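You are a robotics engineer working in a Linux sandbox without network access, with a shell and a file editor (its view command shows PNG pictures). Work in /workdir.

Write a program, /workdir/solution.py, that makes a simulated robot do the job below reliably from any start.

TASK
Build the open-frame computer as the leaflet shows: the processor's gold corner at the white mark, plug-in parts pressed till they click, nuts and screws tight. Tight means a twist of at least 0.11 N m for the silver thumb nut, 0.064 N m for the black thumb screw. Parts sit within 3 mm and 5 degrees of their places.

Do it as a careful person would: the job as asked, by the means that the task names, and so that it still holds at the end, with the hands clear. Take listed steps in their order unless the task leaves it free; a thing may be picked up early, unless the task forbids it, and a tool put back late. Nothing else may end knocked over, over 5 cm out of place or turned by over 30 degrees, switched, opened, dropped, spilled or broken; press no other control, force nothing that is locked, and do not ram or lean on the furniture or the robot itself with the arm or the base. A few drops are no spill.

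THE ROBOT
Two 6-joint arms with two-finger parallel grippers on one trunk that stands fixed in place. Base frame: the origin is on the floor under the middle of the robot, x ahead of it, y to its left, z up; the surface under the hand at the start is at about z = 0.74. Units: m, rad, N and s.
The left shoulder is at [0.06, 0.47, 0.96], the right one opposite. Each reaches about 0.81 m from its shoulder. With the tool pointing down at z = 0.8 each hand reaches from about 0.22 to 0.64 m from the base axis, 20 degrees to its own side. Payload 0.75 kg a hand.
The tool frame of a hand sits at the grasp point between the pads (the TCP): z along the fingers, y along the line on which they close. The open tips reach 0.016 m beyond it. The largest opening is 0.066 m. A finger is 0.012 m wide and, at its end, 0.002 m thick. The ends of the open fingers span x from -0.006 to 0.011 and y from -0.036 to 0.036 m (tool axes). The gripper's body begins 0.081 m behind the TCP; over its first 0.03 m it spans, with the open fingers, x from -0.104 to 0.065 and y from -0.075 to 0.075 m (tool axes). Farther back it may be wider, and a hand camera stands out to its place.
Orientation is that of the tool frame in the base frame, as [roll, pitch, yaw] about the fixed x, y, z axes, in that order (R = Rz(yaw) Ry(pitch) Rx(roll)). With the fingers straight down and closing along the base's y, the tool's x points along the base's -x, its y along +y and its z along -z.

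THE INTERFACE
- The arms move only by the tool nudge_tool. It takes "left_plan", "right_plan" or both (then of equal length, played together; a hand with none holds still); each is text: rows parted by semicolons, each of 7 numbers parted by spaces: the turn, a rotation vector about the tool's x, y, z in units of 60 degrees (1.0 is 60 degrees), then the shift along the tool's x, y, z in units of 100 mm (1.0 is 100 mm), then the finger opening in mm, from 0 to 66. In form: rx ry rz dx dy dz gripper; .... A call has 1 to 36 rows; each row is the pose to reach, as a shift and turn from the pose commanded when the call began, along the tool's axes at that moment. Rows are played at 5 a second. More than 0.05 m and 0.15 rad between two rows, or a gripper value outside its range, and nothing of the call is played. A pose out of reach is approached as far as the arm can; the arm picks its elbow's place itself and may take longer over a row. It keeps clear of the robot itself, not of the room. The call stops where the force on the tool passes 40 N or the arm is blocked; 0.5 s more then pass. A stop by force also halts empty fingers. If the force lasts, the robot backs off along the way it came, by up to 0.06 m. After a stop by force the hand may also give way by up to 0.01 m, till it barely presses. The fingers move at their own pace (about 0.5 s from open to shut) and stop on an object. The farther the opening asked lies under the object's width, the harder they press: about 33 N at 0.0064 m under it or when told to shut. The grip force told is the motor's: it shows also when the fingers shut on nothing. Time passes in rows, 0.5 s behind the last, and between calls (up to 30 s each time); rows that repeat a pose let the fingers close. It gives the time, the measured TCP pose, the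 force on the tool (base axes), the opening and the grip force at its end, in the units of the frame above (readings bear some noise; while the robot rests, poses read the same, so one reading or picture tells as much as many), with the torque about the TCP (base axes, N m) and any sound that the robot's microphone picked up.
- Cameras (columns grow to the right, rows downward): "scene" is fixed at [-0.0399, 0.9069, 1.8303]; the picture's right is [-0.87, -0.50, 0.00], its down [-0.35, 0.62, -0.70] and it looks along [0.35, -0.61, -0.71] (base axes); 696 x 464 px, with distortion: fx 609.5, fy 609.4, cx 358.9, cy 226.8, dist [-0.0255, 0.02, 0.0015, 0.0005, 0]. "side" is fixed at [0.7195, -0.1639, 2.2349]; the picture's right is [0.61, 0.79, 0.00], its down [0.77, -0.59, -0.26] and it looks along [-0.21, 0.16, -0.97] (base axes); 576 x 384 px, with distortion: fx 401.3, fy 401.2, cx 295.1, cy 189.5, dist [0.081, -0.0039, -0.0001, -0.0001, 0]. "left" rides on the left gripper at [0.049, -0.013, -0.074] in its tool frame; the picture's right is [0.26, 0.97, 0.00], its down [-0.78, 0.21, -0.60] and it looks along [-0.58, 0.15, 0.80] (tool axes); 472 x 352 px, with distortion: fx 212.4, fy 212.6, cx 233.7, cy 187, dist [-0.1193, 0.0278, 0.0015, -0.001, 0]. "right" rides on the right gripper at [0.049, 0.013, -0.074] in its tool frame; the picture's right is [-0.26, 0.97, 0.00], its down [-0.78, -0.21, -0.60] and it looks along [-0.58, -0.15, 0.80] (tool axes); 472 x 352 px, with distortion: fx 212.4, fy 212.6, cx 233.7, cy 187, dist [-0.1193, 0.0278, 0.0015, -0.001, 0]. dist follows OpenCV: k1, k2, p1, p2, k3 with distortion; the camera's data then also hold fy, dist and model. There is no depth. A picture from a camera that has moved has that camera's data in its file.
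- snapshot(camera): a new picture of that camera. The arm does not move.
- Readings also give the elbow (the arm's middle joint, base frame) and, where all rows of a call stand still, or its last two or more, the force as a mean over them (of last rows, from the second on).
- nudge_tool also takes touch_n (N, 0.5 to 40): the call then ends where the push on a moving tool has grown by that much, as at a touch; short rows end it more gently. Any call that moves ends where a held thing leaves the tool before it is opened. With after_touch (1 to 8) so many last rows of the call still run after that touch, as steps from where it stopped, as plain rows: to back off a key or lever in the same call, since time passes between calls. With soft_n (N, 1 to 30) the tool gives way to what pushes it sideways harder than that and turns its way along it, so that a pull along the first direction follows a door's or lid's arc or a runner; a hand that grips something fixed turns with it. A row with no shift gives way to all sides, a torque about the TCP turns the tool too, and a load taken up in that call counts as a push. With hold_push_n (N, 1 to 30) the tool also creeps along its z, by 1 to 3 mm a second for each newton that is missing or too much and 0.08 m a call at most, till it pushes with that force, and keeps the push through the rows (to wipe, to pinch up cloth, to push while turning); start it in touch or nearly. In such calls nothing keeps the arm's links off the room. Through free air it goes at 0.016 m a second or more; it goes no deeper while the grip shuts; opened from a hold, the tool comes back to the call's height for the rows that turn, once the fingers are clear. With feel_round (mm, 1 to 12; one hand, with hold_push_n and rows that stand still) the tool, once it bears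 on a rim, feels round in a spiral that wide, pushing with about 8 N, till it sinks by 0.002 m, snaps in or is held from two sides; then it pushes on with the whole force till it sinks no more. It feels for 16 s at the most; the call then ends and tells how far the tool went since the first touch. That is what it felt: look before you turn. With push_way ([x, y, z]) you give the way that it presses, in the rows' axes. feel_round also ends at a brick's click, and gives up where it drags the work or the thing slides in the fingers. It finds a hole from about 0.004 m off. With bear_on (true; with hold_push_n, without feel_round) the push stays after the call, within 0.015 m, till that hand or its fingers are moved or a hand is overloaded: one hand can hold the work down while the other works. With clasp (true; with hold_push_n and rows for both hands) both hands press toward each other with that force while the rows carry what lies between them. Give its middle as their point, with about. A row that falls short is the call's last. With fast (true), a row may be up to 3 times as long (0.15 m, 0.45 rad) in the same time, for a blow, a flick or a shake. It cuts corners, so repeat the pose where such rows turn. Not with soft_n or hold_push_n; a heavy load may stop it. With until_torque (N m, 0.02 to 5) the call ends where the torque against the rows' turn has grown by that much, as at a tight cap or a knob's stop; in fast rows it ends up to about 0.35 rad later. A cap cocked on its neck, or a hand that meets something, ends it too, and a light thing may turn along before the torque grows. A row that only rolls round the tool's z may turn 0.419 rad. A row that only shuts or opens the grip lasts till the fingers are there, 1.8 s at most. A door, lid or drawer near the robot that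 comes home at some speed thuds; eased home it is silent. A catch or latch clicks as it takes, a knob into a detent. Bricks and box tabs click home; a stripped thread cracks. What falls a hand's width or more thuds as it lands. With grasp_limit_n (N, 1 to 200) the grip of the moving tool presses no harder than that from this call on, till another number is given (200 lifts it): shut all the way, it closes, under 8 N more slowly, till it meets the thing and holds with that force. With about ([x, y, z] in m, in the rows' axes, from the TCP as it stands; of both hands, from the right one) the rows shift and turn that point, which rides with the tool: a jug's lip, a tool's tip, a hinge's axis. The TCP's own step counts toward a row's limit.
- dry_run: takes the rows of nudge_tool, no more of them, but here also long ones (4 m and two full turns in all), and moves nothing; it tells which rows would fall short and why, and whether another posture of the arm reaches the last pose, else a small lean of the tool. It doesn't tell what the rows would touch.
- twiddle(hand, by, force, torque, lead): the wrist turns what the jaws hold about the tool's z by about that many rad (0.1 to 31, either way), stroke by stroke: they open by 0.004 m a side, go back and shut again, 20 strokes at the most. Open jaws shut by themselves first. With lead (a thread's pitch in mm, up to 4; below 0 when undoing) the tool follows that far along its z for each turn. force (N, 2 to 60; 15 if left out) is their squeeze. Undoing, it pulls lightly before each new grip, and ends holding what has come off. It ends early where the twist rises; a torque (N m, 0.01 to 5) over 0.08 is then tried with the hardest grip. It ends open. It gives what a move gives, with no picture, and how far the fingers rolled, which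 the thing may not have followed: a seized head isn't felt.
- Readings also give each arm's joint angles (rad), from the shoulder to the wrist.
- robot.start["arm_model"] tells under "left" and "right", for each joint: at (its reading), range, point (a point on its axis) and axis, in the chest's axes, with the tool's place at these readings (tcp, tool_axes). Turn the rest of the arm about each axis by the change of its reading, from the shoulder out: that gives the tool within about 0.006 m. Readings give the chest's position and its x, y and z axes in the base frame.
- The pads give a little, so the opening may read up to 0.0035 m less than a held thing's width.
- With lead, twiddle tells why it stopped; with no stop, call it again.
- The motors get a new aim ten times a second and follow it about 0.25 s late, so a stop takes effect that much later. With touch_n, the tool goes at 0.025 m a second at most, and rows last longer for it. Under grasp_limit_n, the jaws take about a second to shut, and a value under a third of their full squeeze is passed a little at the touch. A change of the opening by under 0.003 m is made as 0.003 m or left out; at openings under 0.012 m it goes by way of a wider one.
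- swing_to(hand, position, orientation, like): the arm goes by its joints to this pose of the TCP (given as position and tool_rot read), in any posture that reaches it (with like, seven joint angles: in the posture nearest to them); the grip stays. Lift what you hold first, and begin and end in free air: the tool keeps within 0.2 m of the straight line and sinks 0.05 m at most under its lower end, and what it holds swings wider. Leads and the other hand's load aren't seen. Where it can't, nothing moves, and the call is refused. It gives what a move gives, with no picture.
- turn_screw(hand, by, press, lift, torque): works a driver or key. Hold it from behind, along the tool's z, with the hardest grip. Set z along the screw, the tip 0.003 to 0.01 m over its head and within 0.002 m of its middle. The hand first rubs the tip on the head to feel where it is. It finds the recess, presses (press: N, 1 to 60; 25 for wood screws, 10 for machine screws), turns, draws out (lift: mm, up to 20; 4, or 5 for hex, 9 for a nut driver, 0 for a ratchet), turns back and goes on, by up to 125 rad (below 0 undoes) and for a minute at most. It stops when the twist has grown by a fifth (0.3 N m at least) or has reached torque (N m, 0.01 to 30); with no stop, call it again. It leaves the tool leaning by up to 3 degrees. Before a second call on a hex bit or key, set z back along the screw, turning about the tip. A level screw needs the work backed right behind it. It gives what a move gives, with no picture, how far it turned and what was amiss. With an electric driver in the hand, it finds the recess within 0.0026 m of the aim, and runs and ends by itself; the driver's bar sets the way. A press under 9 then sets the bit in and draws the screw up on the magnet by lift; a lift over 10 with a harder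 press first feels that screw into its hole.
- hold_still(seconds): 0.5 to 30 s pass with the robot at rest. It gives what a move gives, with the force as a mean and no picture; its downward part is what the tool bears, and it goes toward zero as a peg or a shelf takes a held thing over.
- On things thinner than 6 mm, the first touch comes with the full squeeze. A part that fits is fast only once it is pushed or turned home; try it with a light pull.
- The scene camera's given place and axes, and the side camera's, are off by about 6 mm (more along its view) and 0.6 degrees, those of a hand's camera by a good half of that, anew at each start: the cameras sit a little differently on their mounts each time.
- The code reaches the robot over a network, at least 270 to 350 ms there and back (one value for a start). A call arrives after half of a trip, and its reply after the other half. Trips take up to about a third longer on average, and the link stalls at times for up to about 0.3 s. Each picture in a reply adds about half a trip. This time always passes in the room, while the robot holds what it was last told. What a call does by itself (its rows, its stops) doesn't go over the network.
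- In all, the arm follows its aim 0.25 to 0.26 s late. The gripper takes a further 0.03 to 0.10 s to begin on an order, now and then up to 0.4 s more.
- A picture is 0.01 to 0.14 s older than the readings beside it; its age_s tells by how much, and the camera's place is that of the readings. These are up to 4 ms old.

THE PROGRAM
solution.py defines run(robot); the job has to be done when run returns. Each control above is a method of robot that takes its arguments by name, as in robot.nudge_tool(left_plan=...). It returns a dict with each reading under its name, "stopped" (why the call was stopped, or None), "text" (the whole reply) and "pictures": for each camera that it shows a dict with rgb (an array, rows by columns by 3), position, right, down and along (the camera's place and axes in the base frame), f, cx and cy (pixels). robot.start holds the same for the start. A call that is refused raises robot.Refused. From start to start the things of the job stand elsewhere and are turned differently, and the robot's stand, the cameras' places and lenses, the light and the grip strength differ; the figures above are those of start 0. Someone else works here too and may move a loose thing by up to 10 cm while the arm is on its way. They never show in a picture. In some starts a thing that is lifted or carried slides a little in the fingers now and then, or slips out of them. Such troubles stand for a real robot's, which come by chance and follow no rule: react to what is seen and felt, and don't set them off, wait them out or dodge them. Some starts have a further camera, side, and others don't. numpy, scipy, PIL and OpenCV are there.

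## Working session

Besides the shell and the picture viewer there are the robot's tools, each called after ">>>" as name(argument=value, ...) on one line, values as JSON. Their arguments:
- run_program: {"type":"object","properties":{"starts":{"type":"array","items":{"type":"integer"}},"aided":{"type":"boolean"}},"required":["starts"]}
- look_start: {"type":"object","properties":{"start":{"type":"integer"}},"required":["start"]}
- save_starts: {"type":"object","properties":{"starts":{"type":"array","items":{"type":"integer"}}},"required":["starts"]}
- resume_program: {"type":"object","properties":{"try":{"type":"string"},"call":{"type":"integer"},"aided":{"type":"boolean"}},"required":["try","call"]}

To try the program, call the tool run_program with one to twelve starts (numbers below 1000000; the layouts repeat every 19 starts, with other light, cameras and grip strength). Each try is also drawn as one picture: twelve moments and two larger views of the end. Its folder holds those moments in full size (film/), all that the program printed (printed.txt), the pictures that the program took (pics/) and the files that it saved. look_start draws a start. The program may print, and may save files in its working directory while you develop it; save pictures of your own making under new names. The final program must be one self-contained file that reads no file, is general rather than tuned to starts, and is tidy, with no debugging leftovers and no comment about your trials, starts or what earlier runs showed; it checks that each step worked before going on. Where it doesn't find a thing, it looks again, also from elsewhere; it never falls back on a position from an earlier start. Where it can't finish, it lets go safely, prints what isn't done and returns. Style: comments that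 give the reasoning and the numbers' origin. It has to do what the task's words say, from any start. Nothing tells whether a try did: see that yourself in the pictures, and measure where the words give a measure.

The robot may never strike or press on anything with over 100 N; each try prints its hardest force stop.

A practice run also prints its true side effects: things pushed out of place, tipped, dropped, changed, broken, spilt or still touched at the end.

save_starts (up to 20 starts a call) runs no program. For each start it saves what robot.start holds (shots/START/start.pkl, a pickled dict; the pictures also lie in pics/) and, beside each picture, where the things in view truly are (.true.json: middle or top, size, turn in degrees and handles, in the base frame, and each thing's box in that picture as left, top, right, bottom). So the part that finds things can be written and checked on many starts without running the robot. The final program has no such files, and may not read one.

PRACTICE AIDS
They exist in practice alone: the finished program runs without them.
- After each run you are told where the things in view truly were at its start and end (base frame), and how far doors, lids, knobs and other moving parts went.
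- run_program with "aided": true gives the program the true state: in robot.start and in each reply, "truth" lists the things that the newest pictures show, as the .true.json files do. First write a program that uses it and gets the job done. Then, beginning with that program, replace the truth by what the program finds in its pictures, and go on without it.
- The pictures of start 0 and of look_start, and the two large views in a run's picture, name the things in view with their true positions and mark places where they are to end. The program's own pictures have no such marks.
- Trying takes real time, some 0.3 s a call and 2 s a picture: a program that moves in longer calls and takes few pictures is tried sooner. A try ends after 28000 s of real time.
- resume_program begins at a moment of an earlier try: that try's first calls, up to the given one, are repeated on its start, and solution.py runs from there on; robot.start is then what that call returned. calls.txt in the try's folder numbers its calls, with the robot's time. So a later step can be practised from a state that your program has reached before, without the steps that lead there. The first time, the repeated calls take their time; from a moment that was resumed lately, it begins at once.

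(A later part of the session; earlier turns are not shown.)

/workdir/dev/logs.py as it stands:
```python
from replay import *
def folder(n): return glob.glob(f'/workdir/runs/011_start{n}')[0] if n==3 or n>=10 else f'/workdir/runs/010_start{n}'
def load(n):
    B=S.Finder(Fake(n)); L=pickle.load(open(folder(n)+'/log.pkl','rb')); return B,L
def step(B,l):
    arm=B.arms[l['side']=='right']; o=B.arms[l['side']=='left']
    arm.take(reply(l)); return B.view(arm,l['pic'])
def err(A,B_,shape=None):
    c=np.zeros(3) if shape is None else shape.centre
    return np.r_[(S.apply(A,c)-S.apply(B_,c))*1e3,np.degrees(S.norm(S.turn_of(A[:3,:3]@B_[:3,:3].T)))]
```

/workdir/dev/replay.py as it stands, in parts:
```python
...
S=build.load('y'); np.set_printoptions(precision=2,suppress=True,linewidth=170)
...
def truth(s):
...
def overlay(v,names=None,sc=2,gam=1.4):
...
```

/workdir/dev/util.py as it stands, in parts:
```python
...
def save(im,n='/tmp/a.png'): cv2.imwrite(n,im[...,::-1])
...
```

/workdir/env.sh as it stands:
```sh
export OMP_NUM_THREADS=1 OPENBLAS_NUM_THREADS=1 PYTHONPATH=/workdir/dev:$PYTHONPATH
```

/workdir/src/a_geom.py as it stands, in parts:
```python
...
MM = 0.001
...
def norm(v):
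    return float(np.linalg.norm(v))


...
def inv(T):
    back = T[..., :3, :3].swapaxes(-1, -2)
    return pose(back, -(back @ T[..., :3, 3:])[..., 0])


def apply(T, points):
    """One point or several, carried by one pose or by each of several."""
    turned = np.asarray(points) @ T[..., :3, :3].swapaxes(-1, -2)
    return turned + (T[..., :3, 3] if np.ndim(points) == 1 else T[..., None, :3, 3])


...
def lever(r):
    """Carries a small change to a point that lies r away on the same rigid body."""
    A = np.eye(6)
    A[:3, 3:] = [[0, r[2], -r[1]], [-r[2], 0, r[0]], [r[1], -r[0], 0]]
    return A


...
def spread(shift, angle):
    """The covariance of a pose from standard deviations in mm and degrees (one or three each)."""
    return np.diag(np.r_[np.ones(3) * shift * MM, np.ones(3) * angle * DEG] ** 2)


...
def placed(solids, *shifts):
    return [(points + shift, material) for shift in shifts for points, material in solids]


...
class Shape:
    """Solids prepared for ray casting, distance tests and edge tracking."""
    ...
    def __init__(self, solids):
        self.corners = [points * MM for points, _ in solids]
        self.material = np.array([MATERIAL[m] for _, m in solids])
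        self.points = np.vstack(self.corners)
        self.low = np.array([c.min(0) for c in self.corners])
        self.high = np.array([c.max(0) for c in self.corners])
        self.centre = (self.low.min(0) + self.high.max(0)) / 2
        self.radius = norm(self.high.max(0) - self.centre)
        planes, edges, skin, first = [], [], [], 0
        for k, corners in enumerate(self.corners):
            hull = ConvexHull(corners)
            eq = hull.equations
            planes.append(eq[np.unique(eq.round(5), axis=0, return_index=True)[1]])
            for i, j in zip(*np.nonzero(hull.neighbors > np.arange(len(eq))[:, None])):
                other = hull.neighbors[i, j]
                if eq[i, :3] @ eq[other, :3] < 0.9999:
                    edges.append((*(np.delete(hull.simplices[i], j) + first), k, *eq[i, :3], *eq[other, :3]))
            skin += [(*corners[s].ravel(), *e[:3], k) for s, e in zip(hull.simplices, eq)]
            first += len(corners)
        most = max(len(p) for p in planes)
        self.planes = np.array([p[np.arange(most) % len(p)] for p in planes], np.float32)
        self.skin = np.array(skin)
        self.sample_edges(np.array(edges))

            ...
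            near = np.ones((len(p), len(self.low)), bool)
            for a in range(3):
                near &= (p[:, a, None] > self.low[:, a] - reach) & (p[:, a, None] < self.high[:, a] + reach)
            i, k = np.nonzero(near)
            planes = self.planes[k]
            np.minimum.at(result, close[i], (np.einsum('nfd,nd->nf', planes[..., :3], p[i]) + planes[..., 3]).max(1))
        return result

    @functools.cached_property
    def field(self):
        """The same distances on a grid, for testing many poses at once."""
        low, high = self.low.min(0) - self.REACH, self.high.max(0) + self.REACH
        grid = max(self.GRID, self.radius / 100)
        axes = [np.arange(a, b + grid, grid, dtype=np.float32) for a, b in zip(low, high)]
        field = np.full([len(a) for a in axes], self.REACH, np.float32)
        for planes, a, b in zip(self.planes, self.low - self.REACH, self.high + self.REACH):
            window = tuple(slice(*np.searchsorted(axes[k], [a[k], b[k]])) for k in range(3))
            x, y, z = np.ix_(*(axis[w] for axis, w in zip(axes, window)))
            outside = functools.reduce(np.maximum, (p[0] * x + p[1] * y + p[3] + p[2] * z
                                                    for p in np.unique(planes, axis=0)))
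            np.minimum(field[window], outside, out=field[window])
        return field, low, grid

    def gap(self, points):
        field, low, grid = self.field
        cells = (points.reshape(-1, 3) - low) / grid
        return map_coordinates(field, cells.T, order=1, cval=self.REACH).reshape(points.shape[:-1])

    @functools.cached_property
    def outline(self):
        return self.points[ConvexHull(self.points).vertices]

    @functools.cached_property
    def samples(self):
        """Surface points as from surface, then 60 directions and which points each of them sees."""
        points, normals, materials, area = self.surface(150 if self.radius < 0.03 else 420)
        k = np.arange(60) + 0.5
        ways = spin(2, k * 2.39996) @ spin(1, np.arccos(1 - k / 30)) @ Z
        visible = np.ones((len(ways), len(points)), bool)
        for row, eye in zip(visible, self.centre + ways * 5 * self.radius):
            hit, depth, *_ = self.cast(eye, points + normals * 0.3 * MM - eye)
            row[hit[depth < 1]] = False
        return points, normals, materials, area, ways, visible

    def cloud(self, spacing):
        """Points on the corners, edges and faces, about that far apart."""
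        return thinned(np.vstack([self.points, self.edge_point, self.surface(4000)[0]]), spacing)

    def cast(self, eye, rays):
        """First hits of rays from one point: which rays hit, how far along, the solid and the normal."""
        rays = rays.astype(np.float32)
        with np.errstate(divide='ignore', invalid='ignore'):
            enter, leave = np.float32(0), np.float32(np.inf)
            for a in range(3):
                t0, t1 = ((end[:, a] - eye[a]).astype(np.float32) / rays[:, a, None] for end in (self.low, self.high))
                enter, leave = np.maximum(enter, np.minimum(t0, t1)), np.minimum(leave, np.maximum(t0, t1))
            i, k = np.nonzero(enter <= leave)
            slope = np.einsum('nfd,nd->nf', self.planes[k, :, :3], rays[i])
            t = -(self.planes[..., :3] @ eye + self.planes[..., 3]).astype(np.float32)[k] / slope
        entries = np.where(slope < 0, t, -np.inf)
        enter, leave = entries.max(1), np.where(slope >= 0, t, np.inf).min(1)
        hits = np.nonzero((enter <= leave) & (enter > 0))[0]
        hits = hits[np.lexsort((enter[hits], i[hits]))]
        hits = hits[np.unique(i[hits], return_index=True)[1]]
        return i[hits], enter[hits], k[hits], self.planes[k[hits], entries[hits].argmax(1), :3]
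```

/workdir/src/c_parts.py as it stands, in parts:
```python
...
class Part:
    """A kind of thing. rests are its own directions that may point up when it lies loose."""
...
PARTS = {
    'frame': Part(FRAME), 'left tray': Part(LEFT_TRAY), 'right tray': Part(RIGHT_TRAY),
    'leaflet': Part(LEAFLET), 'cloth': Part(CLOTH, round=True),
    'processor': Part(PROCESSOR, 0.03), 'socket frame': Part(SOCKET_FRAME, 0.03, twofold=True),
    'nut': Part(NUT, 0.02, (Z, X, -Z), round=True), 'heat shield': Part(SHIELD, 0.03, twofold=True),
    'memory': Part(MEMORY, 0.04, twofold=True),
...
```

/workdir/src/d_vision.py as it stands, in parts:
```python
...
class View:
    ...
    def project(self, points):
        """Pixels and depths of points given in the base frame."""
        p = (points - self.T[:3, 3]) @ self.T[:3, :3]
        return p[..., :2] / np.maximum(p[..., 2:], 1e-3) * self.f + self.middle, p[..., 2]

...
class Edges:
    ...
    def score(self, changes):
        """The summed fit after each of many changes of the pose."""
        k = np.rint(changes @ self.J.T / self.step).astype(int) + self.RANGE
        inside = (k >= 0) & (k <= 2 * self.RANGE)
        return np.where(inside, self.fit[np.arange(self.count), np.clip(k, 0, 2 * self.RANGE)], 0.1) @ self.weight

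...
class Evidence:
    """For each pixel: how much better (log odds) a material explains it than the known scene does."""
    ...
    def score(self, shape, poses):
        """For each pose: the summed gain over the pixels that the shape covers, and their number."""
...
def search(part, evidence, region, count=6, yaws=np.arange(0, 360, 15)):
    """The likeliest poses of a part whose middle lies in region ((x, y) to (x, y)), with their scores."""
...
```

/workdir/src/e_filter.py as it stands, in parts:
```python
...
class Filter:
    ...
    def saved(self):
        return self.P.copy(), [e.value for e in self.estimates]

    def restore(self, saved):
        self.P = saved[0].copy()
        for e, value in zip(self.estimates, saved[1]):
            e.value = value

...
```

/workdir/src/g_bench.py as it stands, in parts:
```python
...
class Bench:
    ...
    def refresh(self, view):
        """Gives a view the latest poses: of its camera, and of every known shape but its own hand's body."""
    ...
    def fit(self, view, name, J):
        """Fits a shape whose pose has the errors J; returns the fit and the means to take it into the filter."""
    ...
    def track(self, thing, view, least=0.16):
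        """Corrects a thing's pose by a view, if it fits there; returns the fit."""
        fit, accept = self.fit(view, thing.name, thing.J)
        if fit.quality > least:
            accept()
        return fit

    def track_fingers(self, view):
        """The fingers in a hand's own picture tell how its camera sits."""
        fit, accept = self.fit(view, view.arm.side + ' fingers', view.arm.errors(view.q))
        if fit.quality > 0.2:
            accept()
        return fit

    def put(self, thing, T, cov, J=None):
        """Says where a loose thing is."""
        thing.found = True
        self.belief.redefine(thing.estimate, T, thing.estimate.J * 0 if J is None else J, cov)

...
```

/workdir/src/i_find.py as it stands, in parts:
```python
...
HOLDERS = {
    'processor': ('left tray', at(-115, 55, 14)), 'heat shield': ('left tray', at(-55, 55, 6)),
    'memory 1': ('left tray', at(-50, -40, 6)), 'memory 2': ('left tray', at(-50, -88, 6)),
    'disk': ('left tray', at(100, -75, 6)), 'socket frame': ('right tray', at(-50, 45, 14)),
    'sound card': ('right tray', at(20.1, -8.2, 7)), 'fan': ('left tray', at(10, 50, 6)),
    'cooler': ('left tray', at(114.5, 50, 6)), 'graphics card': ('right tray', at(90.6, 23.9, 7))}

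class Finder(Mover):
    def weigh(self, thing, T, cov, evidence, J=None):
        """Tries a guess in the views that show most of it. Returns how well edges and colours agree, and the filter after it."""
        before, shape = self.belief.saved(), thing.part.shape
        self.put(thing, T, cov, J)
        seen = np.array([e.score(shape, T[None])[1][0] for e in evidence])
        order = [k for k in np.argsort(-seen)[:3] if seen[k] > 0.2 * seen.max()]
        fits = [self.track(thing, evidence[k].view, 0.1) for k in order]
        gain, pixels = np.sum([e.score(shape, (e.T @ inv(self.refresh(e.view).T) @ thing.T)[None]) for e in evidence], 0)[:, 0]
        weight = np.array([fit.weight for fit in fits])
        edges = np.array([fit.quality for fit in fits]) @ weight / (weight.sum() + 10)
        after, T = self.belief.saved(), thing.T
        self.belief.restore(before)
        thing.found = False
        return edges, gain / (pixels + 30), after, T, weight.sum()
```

View /tmp/a.png

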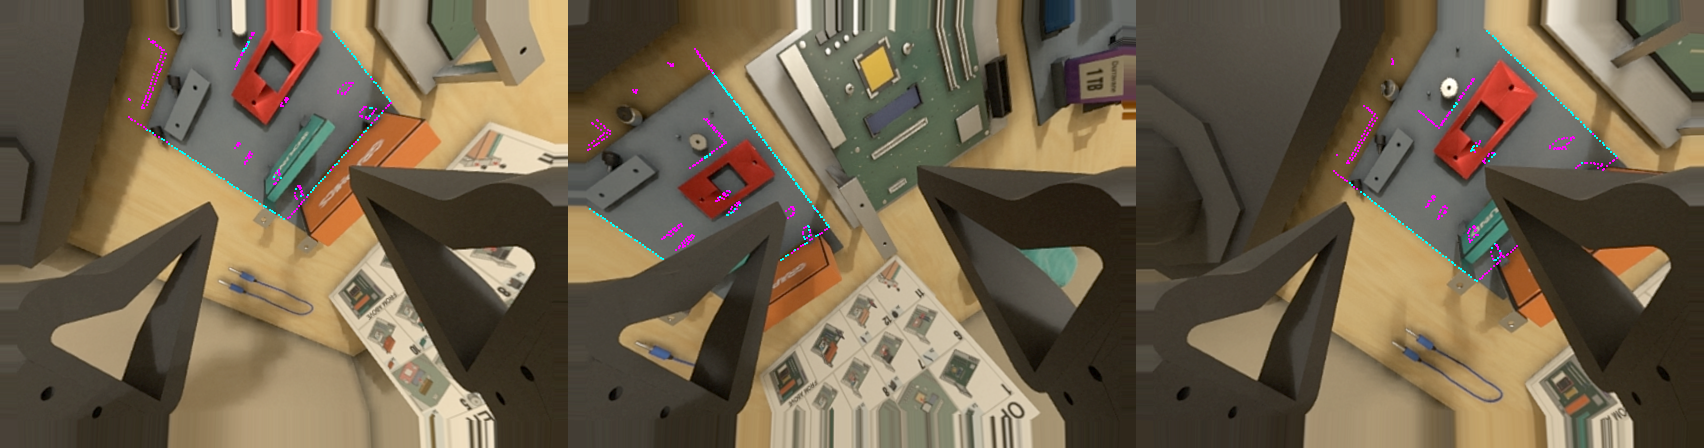

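```bash
cd /workdir; . ./env.sh; python3 - <<'E'
s=open('src/a_geom.py').read()
s=s.replace("        self.corners = [points * MM for points, _ in solids]\n","        self.solids, self.corners = solids, [points * MM for points, _ in solids]\n")
open('src/a_geom.py','w').write(s)
s=open('src/i_find.py').read()
s=s[:s.index("class Finder")]+'''@functools.cache
def as_sought(name):
    """A holder is plain grey, so it is sought together with the parts that are always in it."""
    solids = PARTS[name].shape.solids
    for other, (holder, T) in list(HOLDERS.items())[:7]:
        if holder == name:
            solids = solids + placed(PARTS[other.rstrip(' 12')].shape.solids, T[:3, 3] / MM)
    return Part(Shape(solids)) if name.endswith('tray') else PARTS[name]


class Finder(Mover):
    def evidence(self, views):
        return [Evidence(self.refresh(view)) for view in views]

    def weigh(self, thing, evidence, T, cov, J=None):
        """Tries a guess in the views that show most of it: how well edges and colours agree, and the filter after it."""
        before, shape = self.belief.saved(), thing.part.shape
        self.put(thing, T, cov, J)
        seen = np.array([e.score(shape, T[None])[1][0] for e in evidence])
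        fits = [self.track(thing, evidence[k].view, 0.1) for k in np.argsort(-seen)[:3] if seen[k] >= 0.2 * seen.max()]
        gain, pixels = np.sum([e.score(shape, (e.T @ inv(self.refresh(e.view).T) @ thing.T)[None]) for e in evidence], 0)[:, 0]
        edges = sum(fit.quality * fit.weight for fit in fits) / (sum(fit.weight for fit in fits) + 10)
        after = self.belief.saved()
        DEBUG.append((edges, gain / (pixels + 30), thing.T, T, pixels))
        self.belief.restore(before)
        thing.found = False
        return edges + 0.06 * gain / (pixels + 30), after

    def choose(self, thing, evidence, guesses, least):
        """Takes the best of these guesses if it is good enough."""
        merit, after = max((self.weigh(thing, evidence, *guess) for guess in guesses), key=lambda w: w[0], default=(0, None))
        if merit > least:
            self.belief.restore(after)
            thing.found = True
        return thing.found

    def in_holder(self, thing):
        holder, local = HOLDERS[thing.name]
        holder = self.things[holder]
        return holder.T @ local, spread(1.2, 1.5), lever(holder.T[:3, :3] @ local[:3, 3]) @ holder.J

    def guesses(self, thing, evidence, region, count=6):
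        part = as_sought(thing.kind)
        if part.loose:
            return [(T, spread(0.1 * part.shape.radius / MM + 1.5, 9)) for _, T in search(part, evidence, region, count)]
        # The fixed things stand flat on the table and roughly face the robot.
        return [(T, spread(np.array([20, 20, 0.3]), np.array([0.1, 0.1, 5])))
                for _, T in search(part, evidence, region, 3, np.arange(-45, 46, 15))]


DEBUG = []
'''
open('src/i_find.py','w').write(s)
E
cat > /tmp/f2.py <<'E'
from logs import *
for n in map(int,sys.argv[1:]):
    B,L=load(n); TR=truth(n); t0=time.time(); V={}
    for l in L:
        v=V[l['side'][0]+l['tag']]=step(B,l)
        if l['tag'] in('start','frame'): f=B.track_fingers(v)
    o=[]
    for name,vs,reg in(('frame',['lstart','lframe'],((.28,-.2),(.55,.2))),('left tray',['ltray','lnear'],((.28,.12),(.55,.5))),('right tray',['rtray','rframe'],((.28,-.5),(.55,-.12)))):
        th=B.things[name]; ev=B.evidence([V[k] for k in vs]); S.DEBUG.clear()
        B.choose(th,ev,B.guesses(th,ev,reg),.3); o.append(' '.join('%.2f/%.1f'%d[:2] for d in S.DEBUG))
        if name=='frame': q=[B.track(th,V[k],.3).quality for k in ['rframe','rstart']]
    for k in('lfar','rfar','rnear','rnear2','lnear','ltray','rtray'):
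        for name in('frame',k[0].replace('l','left').replace('r','right')+' tray'): B.track(B.things[name],V[k],.25)
    ev={s:B.evidence([v for k,v in V.items() if k[0]==s and k[1:]!='start']) for s in 'lr'}
    o.append(''.join('01'[B.choose(B.things[name],ev[tr[0]],[B.in_holder(B.things[name])],.25)] for name,(tr,loc) in S.HOLDERS.items()))
    for name,vs,reg in(('leaflet',['rstart','rframe','rtray','rfar'],((.6,-.5),(.9,.1))),('cloth',['lstart','lframe','lfar'],((.6,-.1),(.95,.5)))):
        th=B.things[name]; ev=B.evidence([V[k] for k in vs]); S.DEBUG.clear()
        B.choose(th,ev,B.guesses(th,ev,reg),-1); o.append(' '.join('%.2f/%.1f'%d[:2] for d in S.DEBUG)+str(th.T[:2,3]))
    pickle.dump((B.belief.saved(),[k for k,t in B.things.items() if t.found]),open(f'/tmp/st{n}.pkl','wb'))
    print('%2d'%n,' | '.join(o),round(time.time()-t0))
E
python3 /tmp/f2.py 0 1 2 3 4 5 6 7 8 9 > /tmp/o1 & python3 /tmp/f2.py 10 11 12 13 14 15 16 17 18 > /tmp/o2; wait; cat /tmp/o1 /tmp/o2
cat >> dev/logs.py <<'E'
def state(n):
    B,L=load(n); V={l['side'][0]+l['tag']:step(B,l) for l in L}
    st,fd=pickle.load(open(f'/tmp/st{n}.pkl','rb')); B.belief.restore(st)
    for k in fd: B.things[k].found=True
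    return B,V
E
cat > /tmp/f3.py <<'E'
from logs import *
ims=[]
for n in (0,5,12,17):
    B,V=state(n); ims.append(np.vstack([overlay(B.refresh(V[k]),['leaflet','cloth'],1)[30:-30,60:-60] for k in('rstart','lframe')]))
save(np.hstack(ims))
E
python3 /tmp/f3.py
```

```text
 0 0.61/2.4 0.61/2.4 0.08/1.4 | 0.57/2.1 0.57/2.1 0.57/2.1 | 0.58/2.0 0.57/2.0 0.58/2.0 | 1111111100 | 0.16/2.0 0.51/2.3 0.75/2.2[ 0.73 -0.2 ] | 0.22/2.6 0.14/2.2 0.06/1.6[0.83 0.16] 19
 1 0.61/2.5 0.21/2.0 0.06/1.7 | 0.52/2.0 0.51/2.0 0.07/1.5 | 0.44/1.3 0.08/0.9 0.21/1.1 | 1111111100 | 0.67/2.1 0.67/2.1 0.15/1.9[ 0.65 -0.37] | 0.21/2.6 0.19/2.6[0.84 0.05] 20
 2 0.62/2.7 0.19/1.8 0.07/2.1 | 0.53/2.5 0.53/2.5 0.06/1.4 | 0.62/1.7 0.62/1.7 0.62/1.7 | 1111111010 | 0.17/2.2 0.64/2.3 0.64/2.3[ 0.71 -0.27] | 0.23/2.8 0.25/2.8 0.18/2.5[0.89 0.08] 21
 3 0.55/2.6 0.06/1.7 0.13/1.1 | 0.43/2.2 0.42/2.2 0.27/2.2 | 0.64/2.0 0.64/2.0 0.33/1.9 | 1111111100 | 0.15/2.1 0.76/2.3 0.25/2.1[ 0.7  -0.23] | 0.19/2.8[0.84 0.19] 18
 4 0.64/2.8 0.19/1.7 0.06/2.0 | 0.47/2.5 0.47/2.4 0.05/1.8 | 0.59/2.4 0.59/2.4 0.57/2.4 | 1111111100 | 0.45/2.3 0.47/2.4 0.15/1.8[ 0.7  -0.11] | 0.17/2.5 0.20/2.9 0.09/2.2[0.86 0.13] 19
 5 0.64/2.8 0.24/2.2 0.08/2.3 | 0.47/2.4 0.47/2.4 0.05/1.6 | 0.61/1.8 0.61/1.8 0.05/1.2 | 1111111100 | 0.72/2.1 0.63/2.2 0.10/1.8[ 0.72 -0.35] | 0.20/2.7 0.14/2.6 0.21/2.7[0.84 0.04] 19
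 6 0.60/2.8 0.14/1.6 0.60/2.7 | 0.56/2.6 0.56/2.6 0.10/2.2 | 0.57/1.9 0.41/1.8 0.06/1.2 | 1111111010 | 0.73/2.3 0.11/1.8 0.68/2.3[ 0.74 -0.27] | 0.22/2.7[0.84 0.14] 18
 7 0.60/2.4 0.12/1.1 0.60/2.3 | 0.55/2.0 0.55/2.0 0.55/2.0 | 0.58/2.0 0.60/2.0 0.06/0.8 | 1111111100 | 0.75/2.2 0.19/2.1 0.13/1.9[ 0.7  -0.27] | 0.21/2.9 0.17/2.7 0.08/1.3[0.84 0.15] 20
 8 0.61/2.7 0.15/1.1 0.07/1.3 | 0.54/2.4 0.54/2.4 0.54/2.4 | 0.56/2.1 0.55/2.1 0.24/2.0 | 1111111010 | 0.59/2.4 0.13/2.6 0.10/2.3[ 0.72 -0.12] | 0.20/2.7 0.12/2.7 0.07/1.8[0.82 0.15] 16
 9 0.56/2.8 0.12/1.3 0.13/1.2 | 0.54/2.6 0.54/2.6 0.55/2.6 | 0.63/1.9 0.05/0.8 0.61/1.9 | 1111111100 | 0.72/2.3 0.69/2.4 0.13/1.5[ 0.7  -0.24] | 0.25/2.7 0.16/2.7 0.04/1.2[0.83 0.15] 18
10 0.65/2.7 0.19/1.5 0.22/1.7 | 0.51/2.6 0.51/2.6 0.04/1.9 | 0.54/1.6 0.54/1.7 0.04/0.6 | 1111111011 | 0.78/2.4 0.17/2.4 0.17/1.7[ 0.68 -0.25] | 0.20/2.7 0.15/2.6 0.08/1.9[0.83 0.15] 20
11 0.62/2.9 0.20/1.4 0.05/1.6 | 0.57/2.5 0.57/2.5 0.57/2.5 | 0.55/1.6 0.23/1.5 0.03/0.9 | 1111111101 | 0.52/2.1 0.09/2.0 0.07/2.1[ 0.65 -0.09] | 0.26/2.8 0.19/2.4 0.26/3.0[0.86 0.13] 19
12 0.58/2.8 0.16/1.4 0.07/1.6 | 0.49/2.6 0.49/2.6 0.08/1.4 | 0.64/1.8 0.64/1.8 0.04/0.8 | 1111111100 | 0.79/2.2 0.16/2.2 0.46/2.2[ 0.73 -0.23] | 0.23/2.7 0.05/1.8 0.13/2.3[0.83 0.14] 21
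13 0.61/2.7 0.19/1.6 0.61/2.5 | 0.57/2.2 0.57/2.3 0.57/2.3 | 0.56/2.0 0.05/1.1 0.05/1.2 | 1111111100 | 0.12/2.0 0.11/1.1 0.77/2.3[ 0.73 -0.22] | 0.25/2.7 0.21/2.8 0.20/2.7[0.83 0.15] 19
14 0.60/2.8 0.15/1.3 0.59/2.6 | 0.45/2.2 0.45/2.2 0.06/1.8 | 0.56/2.1 0.19/1.7 0.56/2.1 | 1111111100 | 0.58/2.5 0.18/2.1 0.13/2.4[ 0.75 -0.12] | 0.23/2.9 0.13/2.4 0.11/2.8[0.84 0.19] 18
15 0.59/2.7 0.59/2.6 0.15/1.6 | 0.53/2.5 0.52/2.5 0.13/1.9 | 0.57/1.9 0.58/1.9 0.07/0.8 | 1111111100 | 0.10/2.5 0.52/2.4 0.73/2.4[ 0.77 -0.2 ] | 0.19/2.7 0.15/2.7 0.12/2.8[0.89 0.19] 19
16 0.60/2.8 0.07/1.9 0.07/1.6 | 0.53/2.3 0.53/2.4 0.06/1.6 | 0.60/1.9 0.59/1.9 0.60/1.9 | 1111111100 | 0.21/2.5 0.58/2.2 0.11/2.6[ 0.72 -0.14] | 0.29/2.8 0.22/2.6 0.21/2.9[0.83 0.15] 20
17 0.63/2.6 0.26/2.3 0.63/2.6 | 0.45/2.3 0.45/2.3 0.06/1.6 | 0.40/1.7 0.41/1.6 0.05/1.0 | 1111111101 | 0.61/2.1 0.57/2.0 0.14/2.0[ 0.64 -0.26] | 0.16/2.9[0.8 0.2] 18
18 0.57/2.8 0.57/2.8 0.21/2.3 | 0.38/2.4 0.23/2.5 0.05/1.2 | 0.38/1.8 0.39/1.7 0.39/1.8 | 1111111101 | 0.13/2.3 0.78/2.2 0.17/2.5[ 0.61 -0.24] | 0.20/2.9 0.20/2.8 0.17/2.8[0.79 0.2 ] 19
```

View /tmp/a.png

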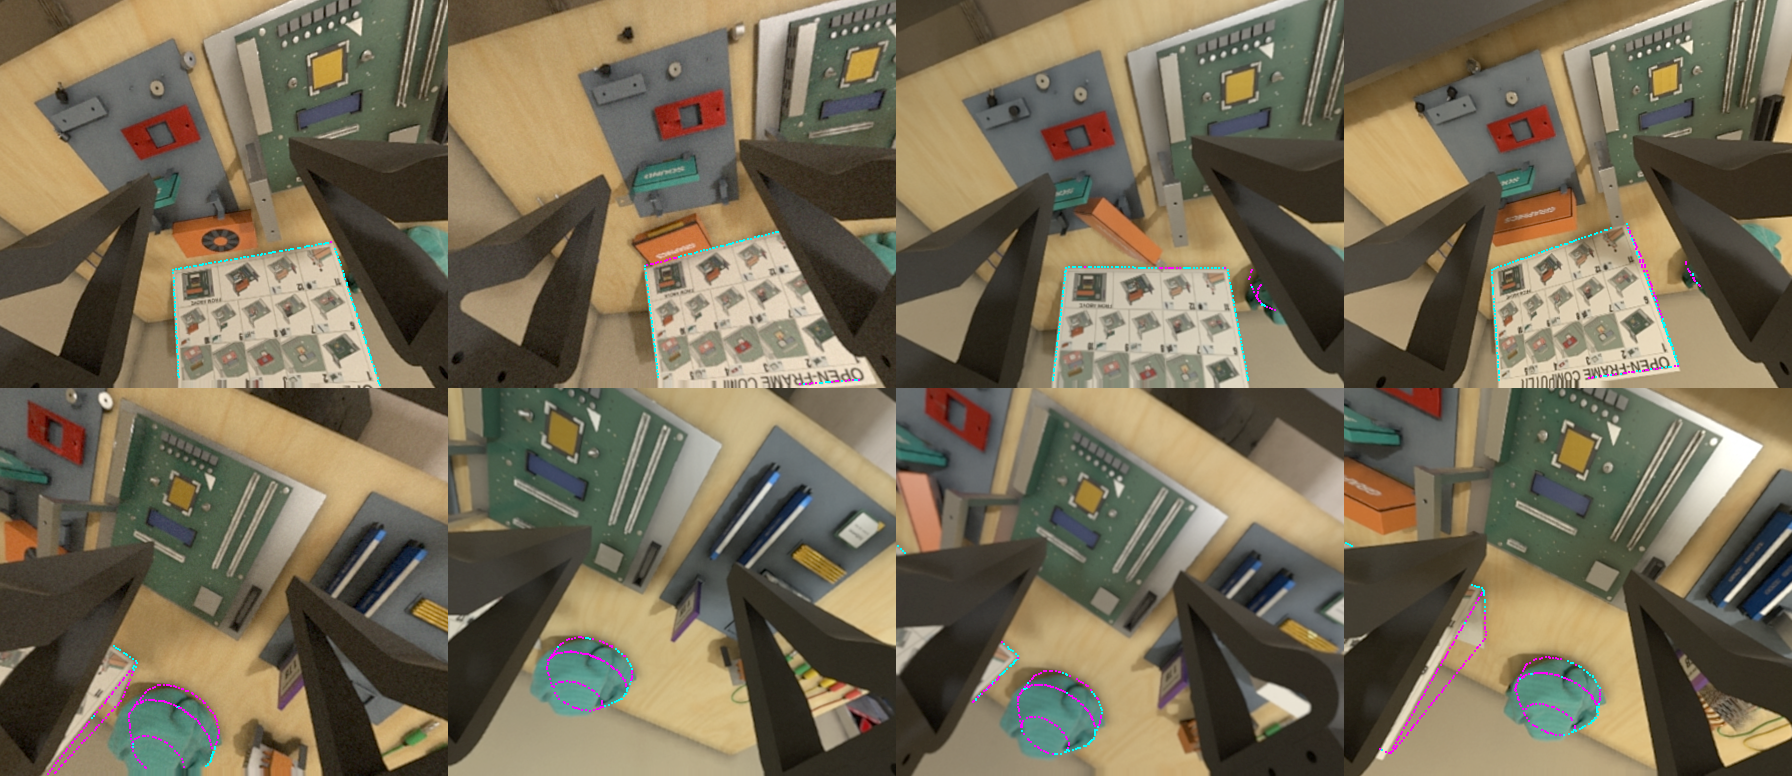

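```bash
cd /workdir; . ./env.sh; sed -i 's/search(part, evidence, region, 3, np.arange/search(part, evidence, region, count, np.arange/' src/i_find.py
cat > /tmp/f4.py <<'E'
from logs import *
for n in map(int,sys.argv[1:]):
    B,V=state(n); TR=truth(n); t0=time.time(); o=[]
    for name,vs,reg in(('leaflet',['rstart','rframe','rtray','rfar'],((.6,-.5),(.9,.1))),('graphics card',['rstart','rframe','rtray','rfar'],((.42,-.55),(.75,-.1))),('cooler',['lstart','ltray','lfar','lnear'],((.42,.15),(.78,.58))),('fan',['lstart','ltray','lfar','lnear'],((.42,.15),(.78,.58)))):
        th=B.things[name]
        if name=='leaflet': th.found=False
        if th.found: continue
        ev=B.evidence([V[k] for k in vs]); S.DEBUG.clear()
        B.choose(th,ev,B.guesses(th,ev,reg,8),-1)
        D=sorted(S.DEBUG,key=lambda d:-d[0]-.06*d[1])
        if name=='leaflet': o.append('%.2f'%D[0][0]+str(th.T[:2,3])); continue
        o.append(' '.join('%.2f/%.1f:%d'%(d[0],d[1],S.norm(err(d[2],TR[name],th.part.shape)[:3])) for d in D[:4])+' up'+str(th.T[2,:3]))
    pickle.dump((B.belief.saved(),[k for k,t in B.things.items() if t.found]),open(f'/tmp/su{n}.pkl','wb'))
    print('%2d'%n,' | '.join(o),round(time.time()-t0))
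E
python3 /tmp/f4.py 0 1 2 3 4 5 6 7 8 9 > /tmp/o1 & python3 /tmp/f4.py 10 11 12 13 14 15 16 17 18 > /tmp/o2; wait; cat /tmp/o1 /tmp/o2
```

```text
 0 0.75[ 0.73 -0.2 ] | 0.58/2.6:7 0.55/2.7:8 0.55/2.6:8 0.32/2.1:51 up[ 1.   -0.    0.09] | 0.45/1.1:14 0.45/1.1:14 0.40/1.0:13 0.29/-0.2:17 up[ 0.88 -0.08 -0.48] 12
 1 0.65[ 0.65 -0.37] | 0.28/2.0:6 0.24/1.8:9 0.16/1.7:57 0.13/1.8:37 up[-0.99 -0.06  0.11] | 0.24/1.7:317 0.18/1.8:331 0.19/1.5:326 0.19/1.0:293 up[-0.01  0.33 -0.94] 13
 2 0.63[ 0.71 -0.27] | 0.47/2.5:12 0.47/2.4:13 0.30/2.3:37 0.30/2.3:38 up[ 1.   -0.06 -0.04] | 0.53/2.2:47 0.53/2.1:10 0.25/1.8:28 0.23/1.7:34 up[ 0.6   0.61 -0.52] 12
 3 0.76[ 0.7  -0.23] | 0.49/2.5:2 0.30/2.4:41 0.29/2.3:43 0.28/2.4:42 up[ 1.    0.   -0.08] | 0.40/1.7:2 0.39/1.6:3 0.25/1.3:11 0.22/1.2:19 up[ 0.95 -0.02 -0.31] 12
 4 0.46[ 0.7  -0.15] | 0.51/2.3:4 0.34/1.4:19 0.25/1.5:27 0.24/1.6:26 up[-1.   -0.04 -0.04] | 0.39/1.4:5 0.39/1.4:5 0.38/1.4:5 0.28/1.2:6 up[ 0.91 -0.08 -0.41] 14
 5 0.63[ 0.72 -0.35] | 0.43/2.1:5 0.43/2.1:6 0.43/2.1:5 0.41/2.1:3 up[-1.   -0.01 -0.  ] | 0.49/1.9:4 0.49/1.9:4 0.49/1.9:5 0.48/2.0:5 up[ 0.81  0.   -0.58] 11
 6 0.73[ 0.74 -0.27] | 0.49/2.4:5 0.48/2.3:5 0.28/1.7:35 0.28/1.7:38 up[ 1.   -0.07 -0.03] | 0.41/1.3:48 0.33/1.6:65 0.29/1.6:34 0.22/1.4:60 up[ 0.92 -0.19 -0.33] 9
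 7 0.76[ 0.7  -0.27] | 0.13/1.7:27 0.16/1.0:31 0.13/1.0:51 0.10/1.4:33 up[0.42 0.03 0.91] | 0.36/0.9:8 0.35/0.9:7 0.35/0.9:8 0.35/0.8:9 up[ 0.89 -0.08 -0.46] 12
 8 0.60[ 0.73 -0.24] | 0.60/2.7:5 0.58/2.8:5 0.27/2.2:30 0.29/1.7:47 up[0.99 0.   0.1 ] | 0.25/1.7:25 0.23/1.6:19 0.18/1.3:51 0.15/1.2:32 up[-0.83  0.36 -0.42] 10
 9 0.70[ 0.7  -0.24] | 0.49/2.4:2 0.49/2.4:2 0.49/2.4:2 0.23/2.1:41 up[ 1.    0.07 -0.01] | 0.39/1.2:3 0.39/1.2:2 0.28/1.1:5 0.19/0.8:37 up[ 0.86  0.04 -0.5 ] 11
10 0.79[ 0.68 -0.25] | 0.44/2.6:42 0.45/1.3:26 0.37/2.1:39 0.37/1.7:45 up[ 0.82 -0.14 -0.55] 6
11 0.51[ 0.65 -0.09] | 0.38/1.4:9 0.38/1.4:9 0.28/1.1:33 0.24/1.5:23 up[ 0.96 -0.01 -0.28] 7
12 0.80[ 0.73 -0.23] | 0.36/2.1:5 0.30/2.1:4 0.25/2.3:8 0.22/0.2:35 up[-0.73  0.02  0.69] | 0.38/1.3:3 0.38/1.3:3 0.34/1.3:5 0.33/1.3:6 up[ 0.89 -0.09 -0.44] 12
13 0.77[ 0.73 -0.22] | 0.46/2.7:4 0.46/2.6:3 0.46/2.6:4 0.27/2.4:43 up[ 1.    0.01 -0.08] | 0.48/1.4:1 0.48/1.4:1 0.45/1.4:3 0.26/1.2:14 up[ 0.87  0.   -0.49] 12
14 0.77[ 0.75 -0.15] | 0.45/2.1:5 0.42/2.1:3 0.20/2.0:32 0.20/1.2:27 up[-0.95  0.29  0.1 ] | 0.32/1.0:5 0.31/1.0:5 0.31/1.0:5 0.16/0.7:10 up[ 0.89 -0.07 -0.44] 13
15 0.72[ 0.76 -0.21] | 0.39/2.6:3 0.39/2.5:4 0.23/2.1:38 0.22/2.0:10 up[ 1.   -0.02 -0.01] | 0.35/1.1:2 0.34/1.1:2 0.30/1.1:8 0.29/1.0:11 up[ 0.86 -0.03 -0.5 ] 12
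16 0.54[ 0.74 -0.26] | 0.51/2.6:7 0.51/2.6:7 0.28/2.3:32 0.28/2.3:32 up[ 1.   -0.04 -0.06] | 0.42/1.8:5 0.41/2.0:7 0.40/1.9:9 0.39/1.9:8 up[ 0.96 -0.   -0.29] 9
17 0.62[ 0.64 -0.27] | 0.40/0.9:5 0.40/0.9:4 0.40/0.9:4 0.39/0.9:4 up[ 0.95 -0.06 -0.29] 6
18 0.77[ 0.61 -0.24] | 0.34/1.1:8 0.34/1.0:7 0.34/1.0:9 0.17/0.9:15 up[ 0.9   0.07 -0.43] 6
```

```bash
cd /workdir; . ./env.sh; sed -i 's#def state(n):#def state(n,f="st"):#; s#f./tmp/st{n}.pkl.#f"/tmp/{f}{n}.pkl"#' dev/logs.py
cat >> dev/logs.py <<'E'
def zoom(v,p,names,half=.09,size=300):
    px,d=v.project(np.array(p)); r=half*v.f/d; sc=size/2/r
    im=overlay(v,names,3); c=(px+.5)*3
    M=np.array([[sc/3,0,size/2-c[0]*sc/3],[0,sc/3,size/2-c[1]*sc/3]])
    return cv2.warpAffine(im,M,(size,size),flags=cv2.INTER_AREA)[::-1,::-1]
E
cat > /tmp/f3.py <<'E'
from logs import *
ims=[]
for n,name in ((1,'cooler'),(2,'fan'),(6,'fan'),(8,'fan'),(7,'graphics card')):
    B,V=state(n,'su'); s='r' if name[0]=='g' else 'l'; c=S.apply(truth(n)[name],B.things[name].part.shape.centre)
    ims.append(np.vstack([zoom(B.refresh(V[s+k]),c,[name],.11) for k in('start','tray','far','frame')]))
save(np.hstack(ims))
E
python3 /tmp/f3.py
```

```text
(no output)
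```

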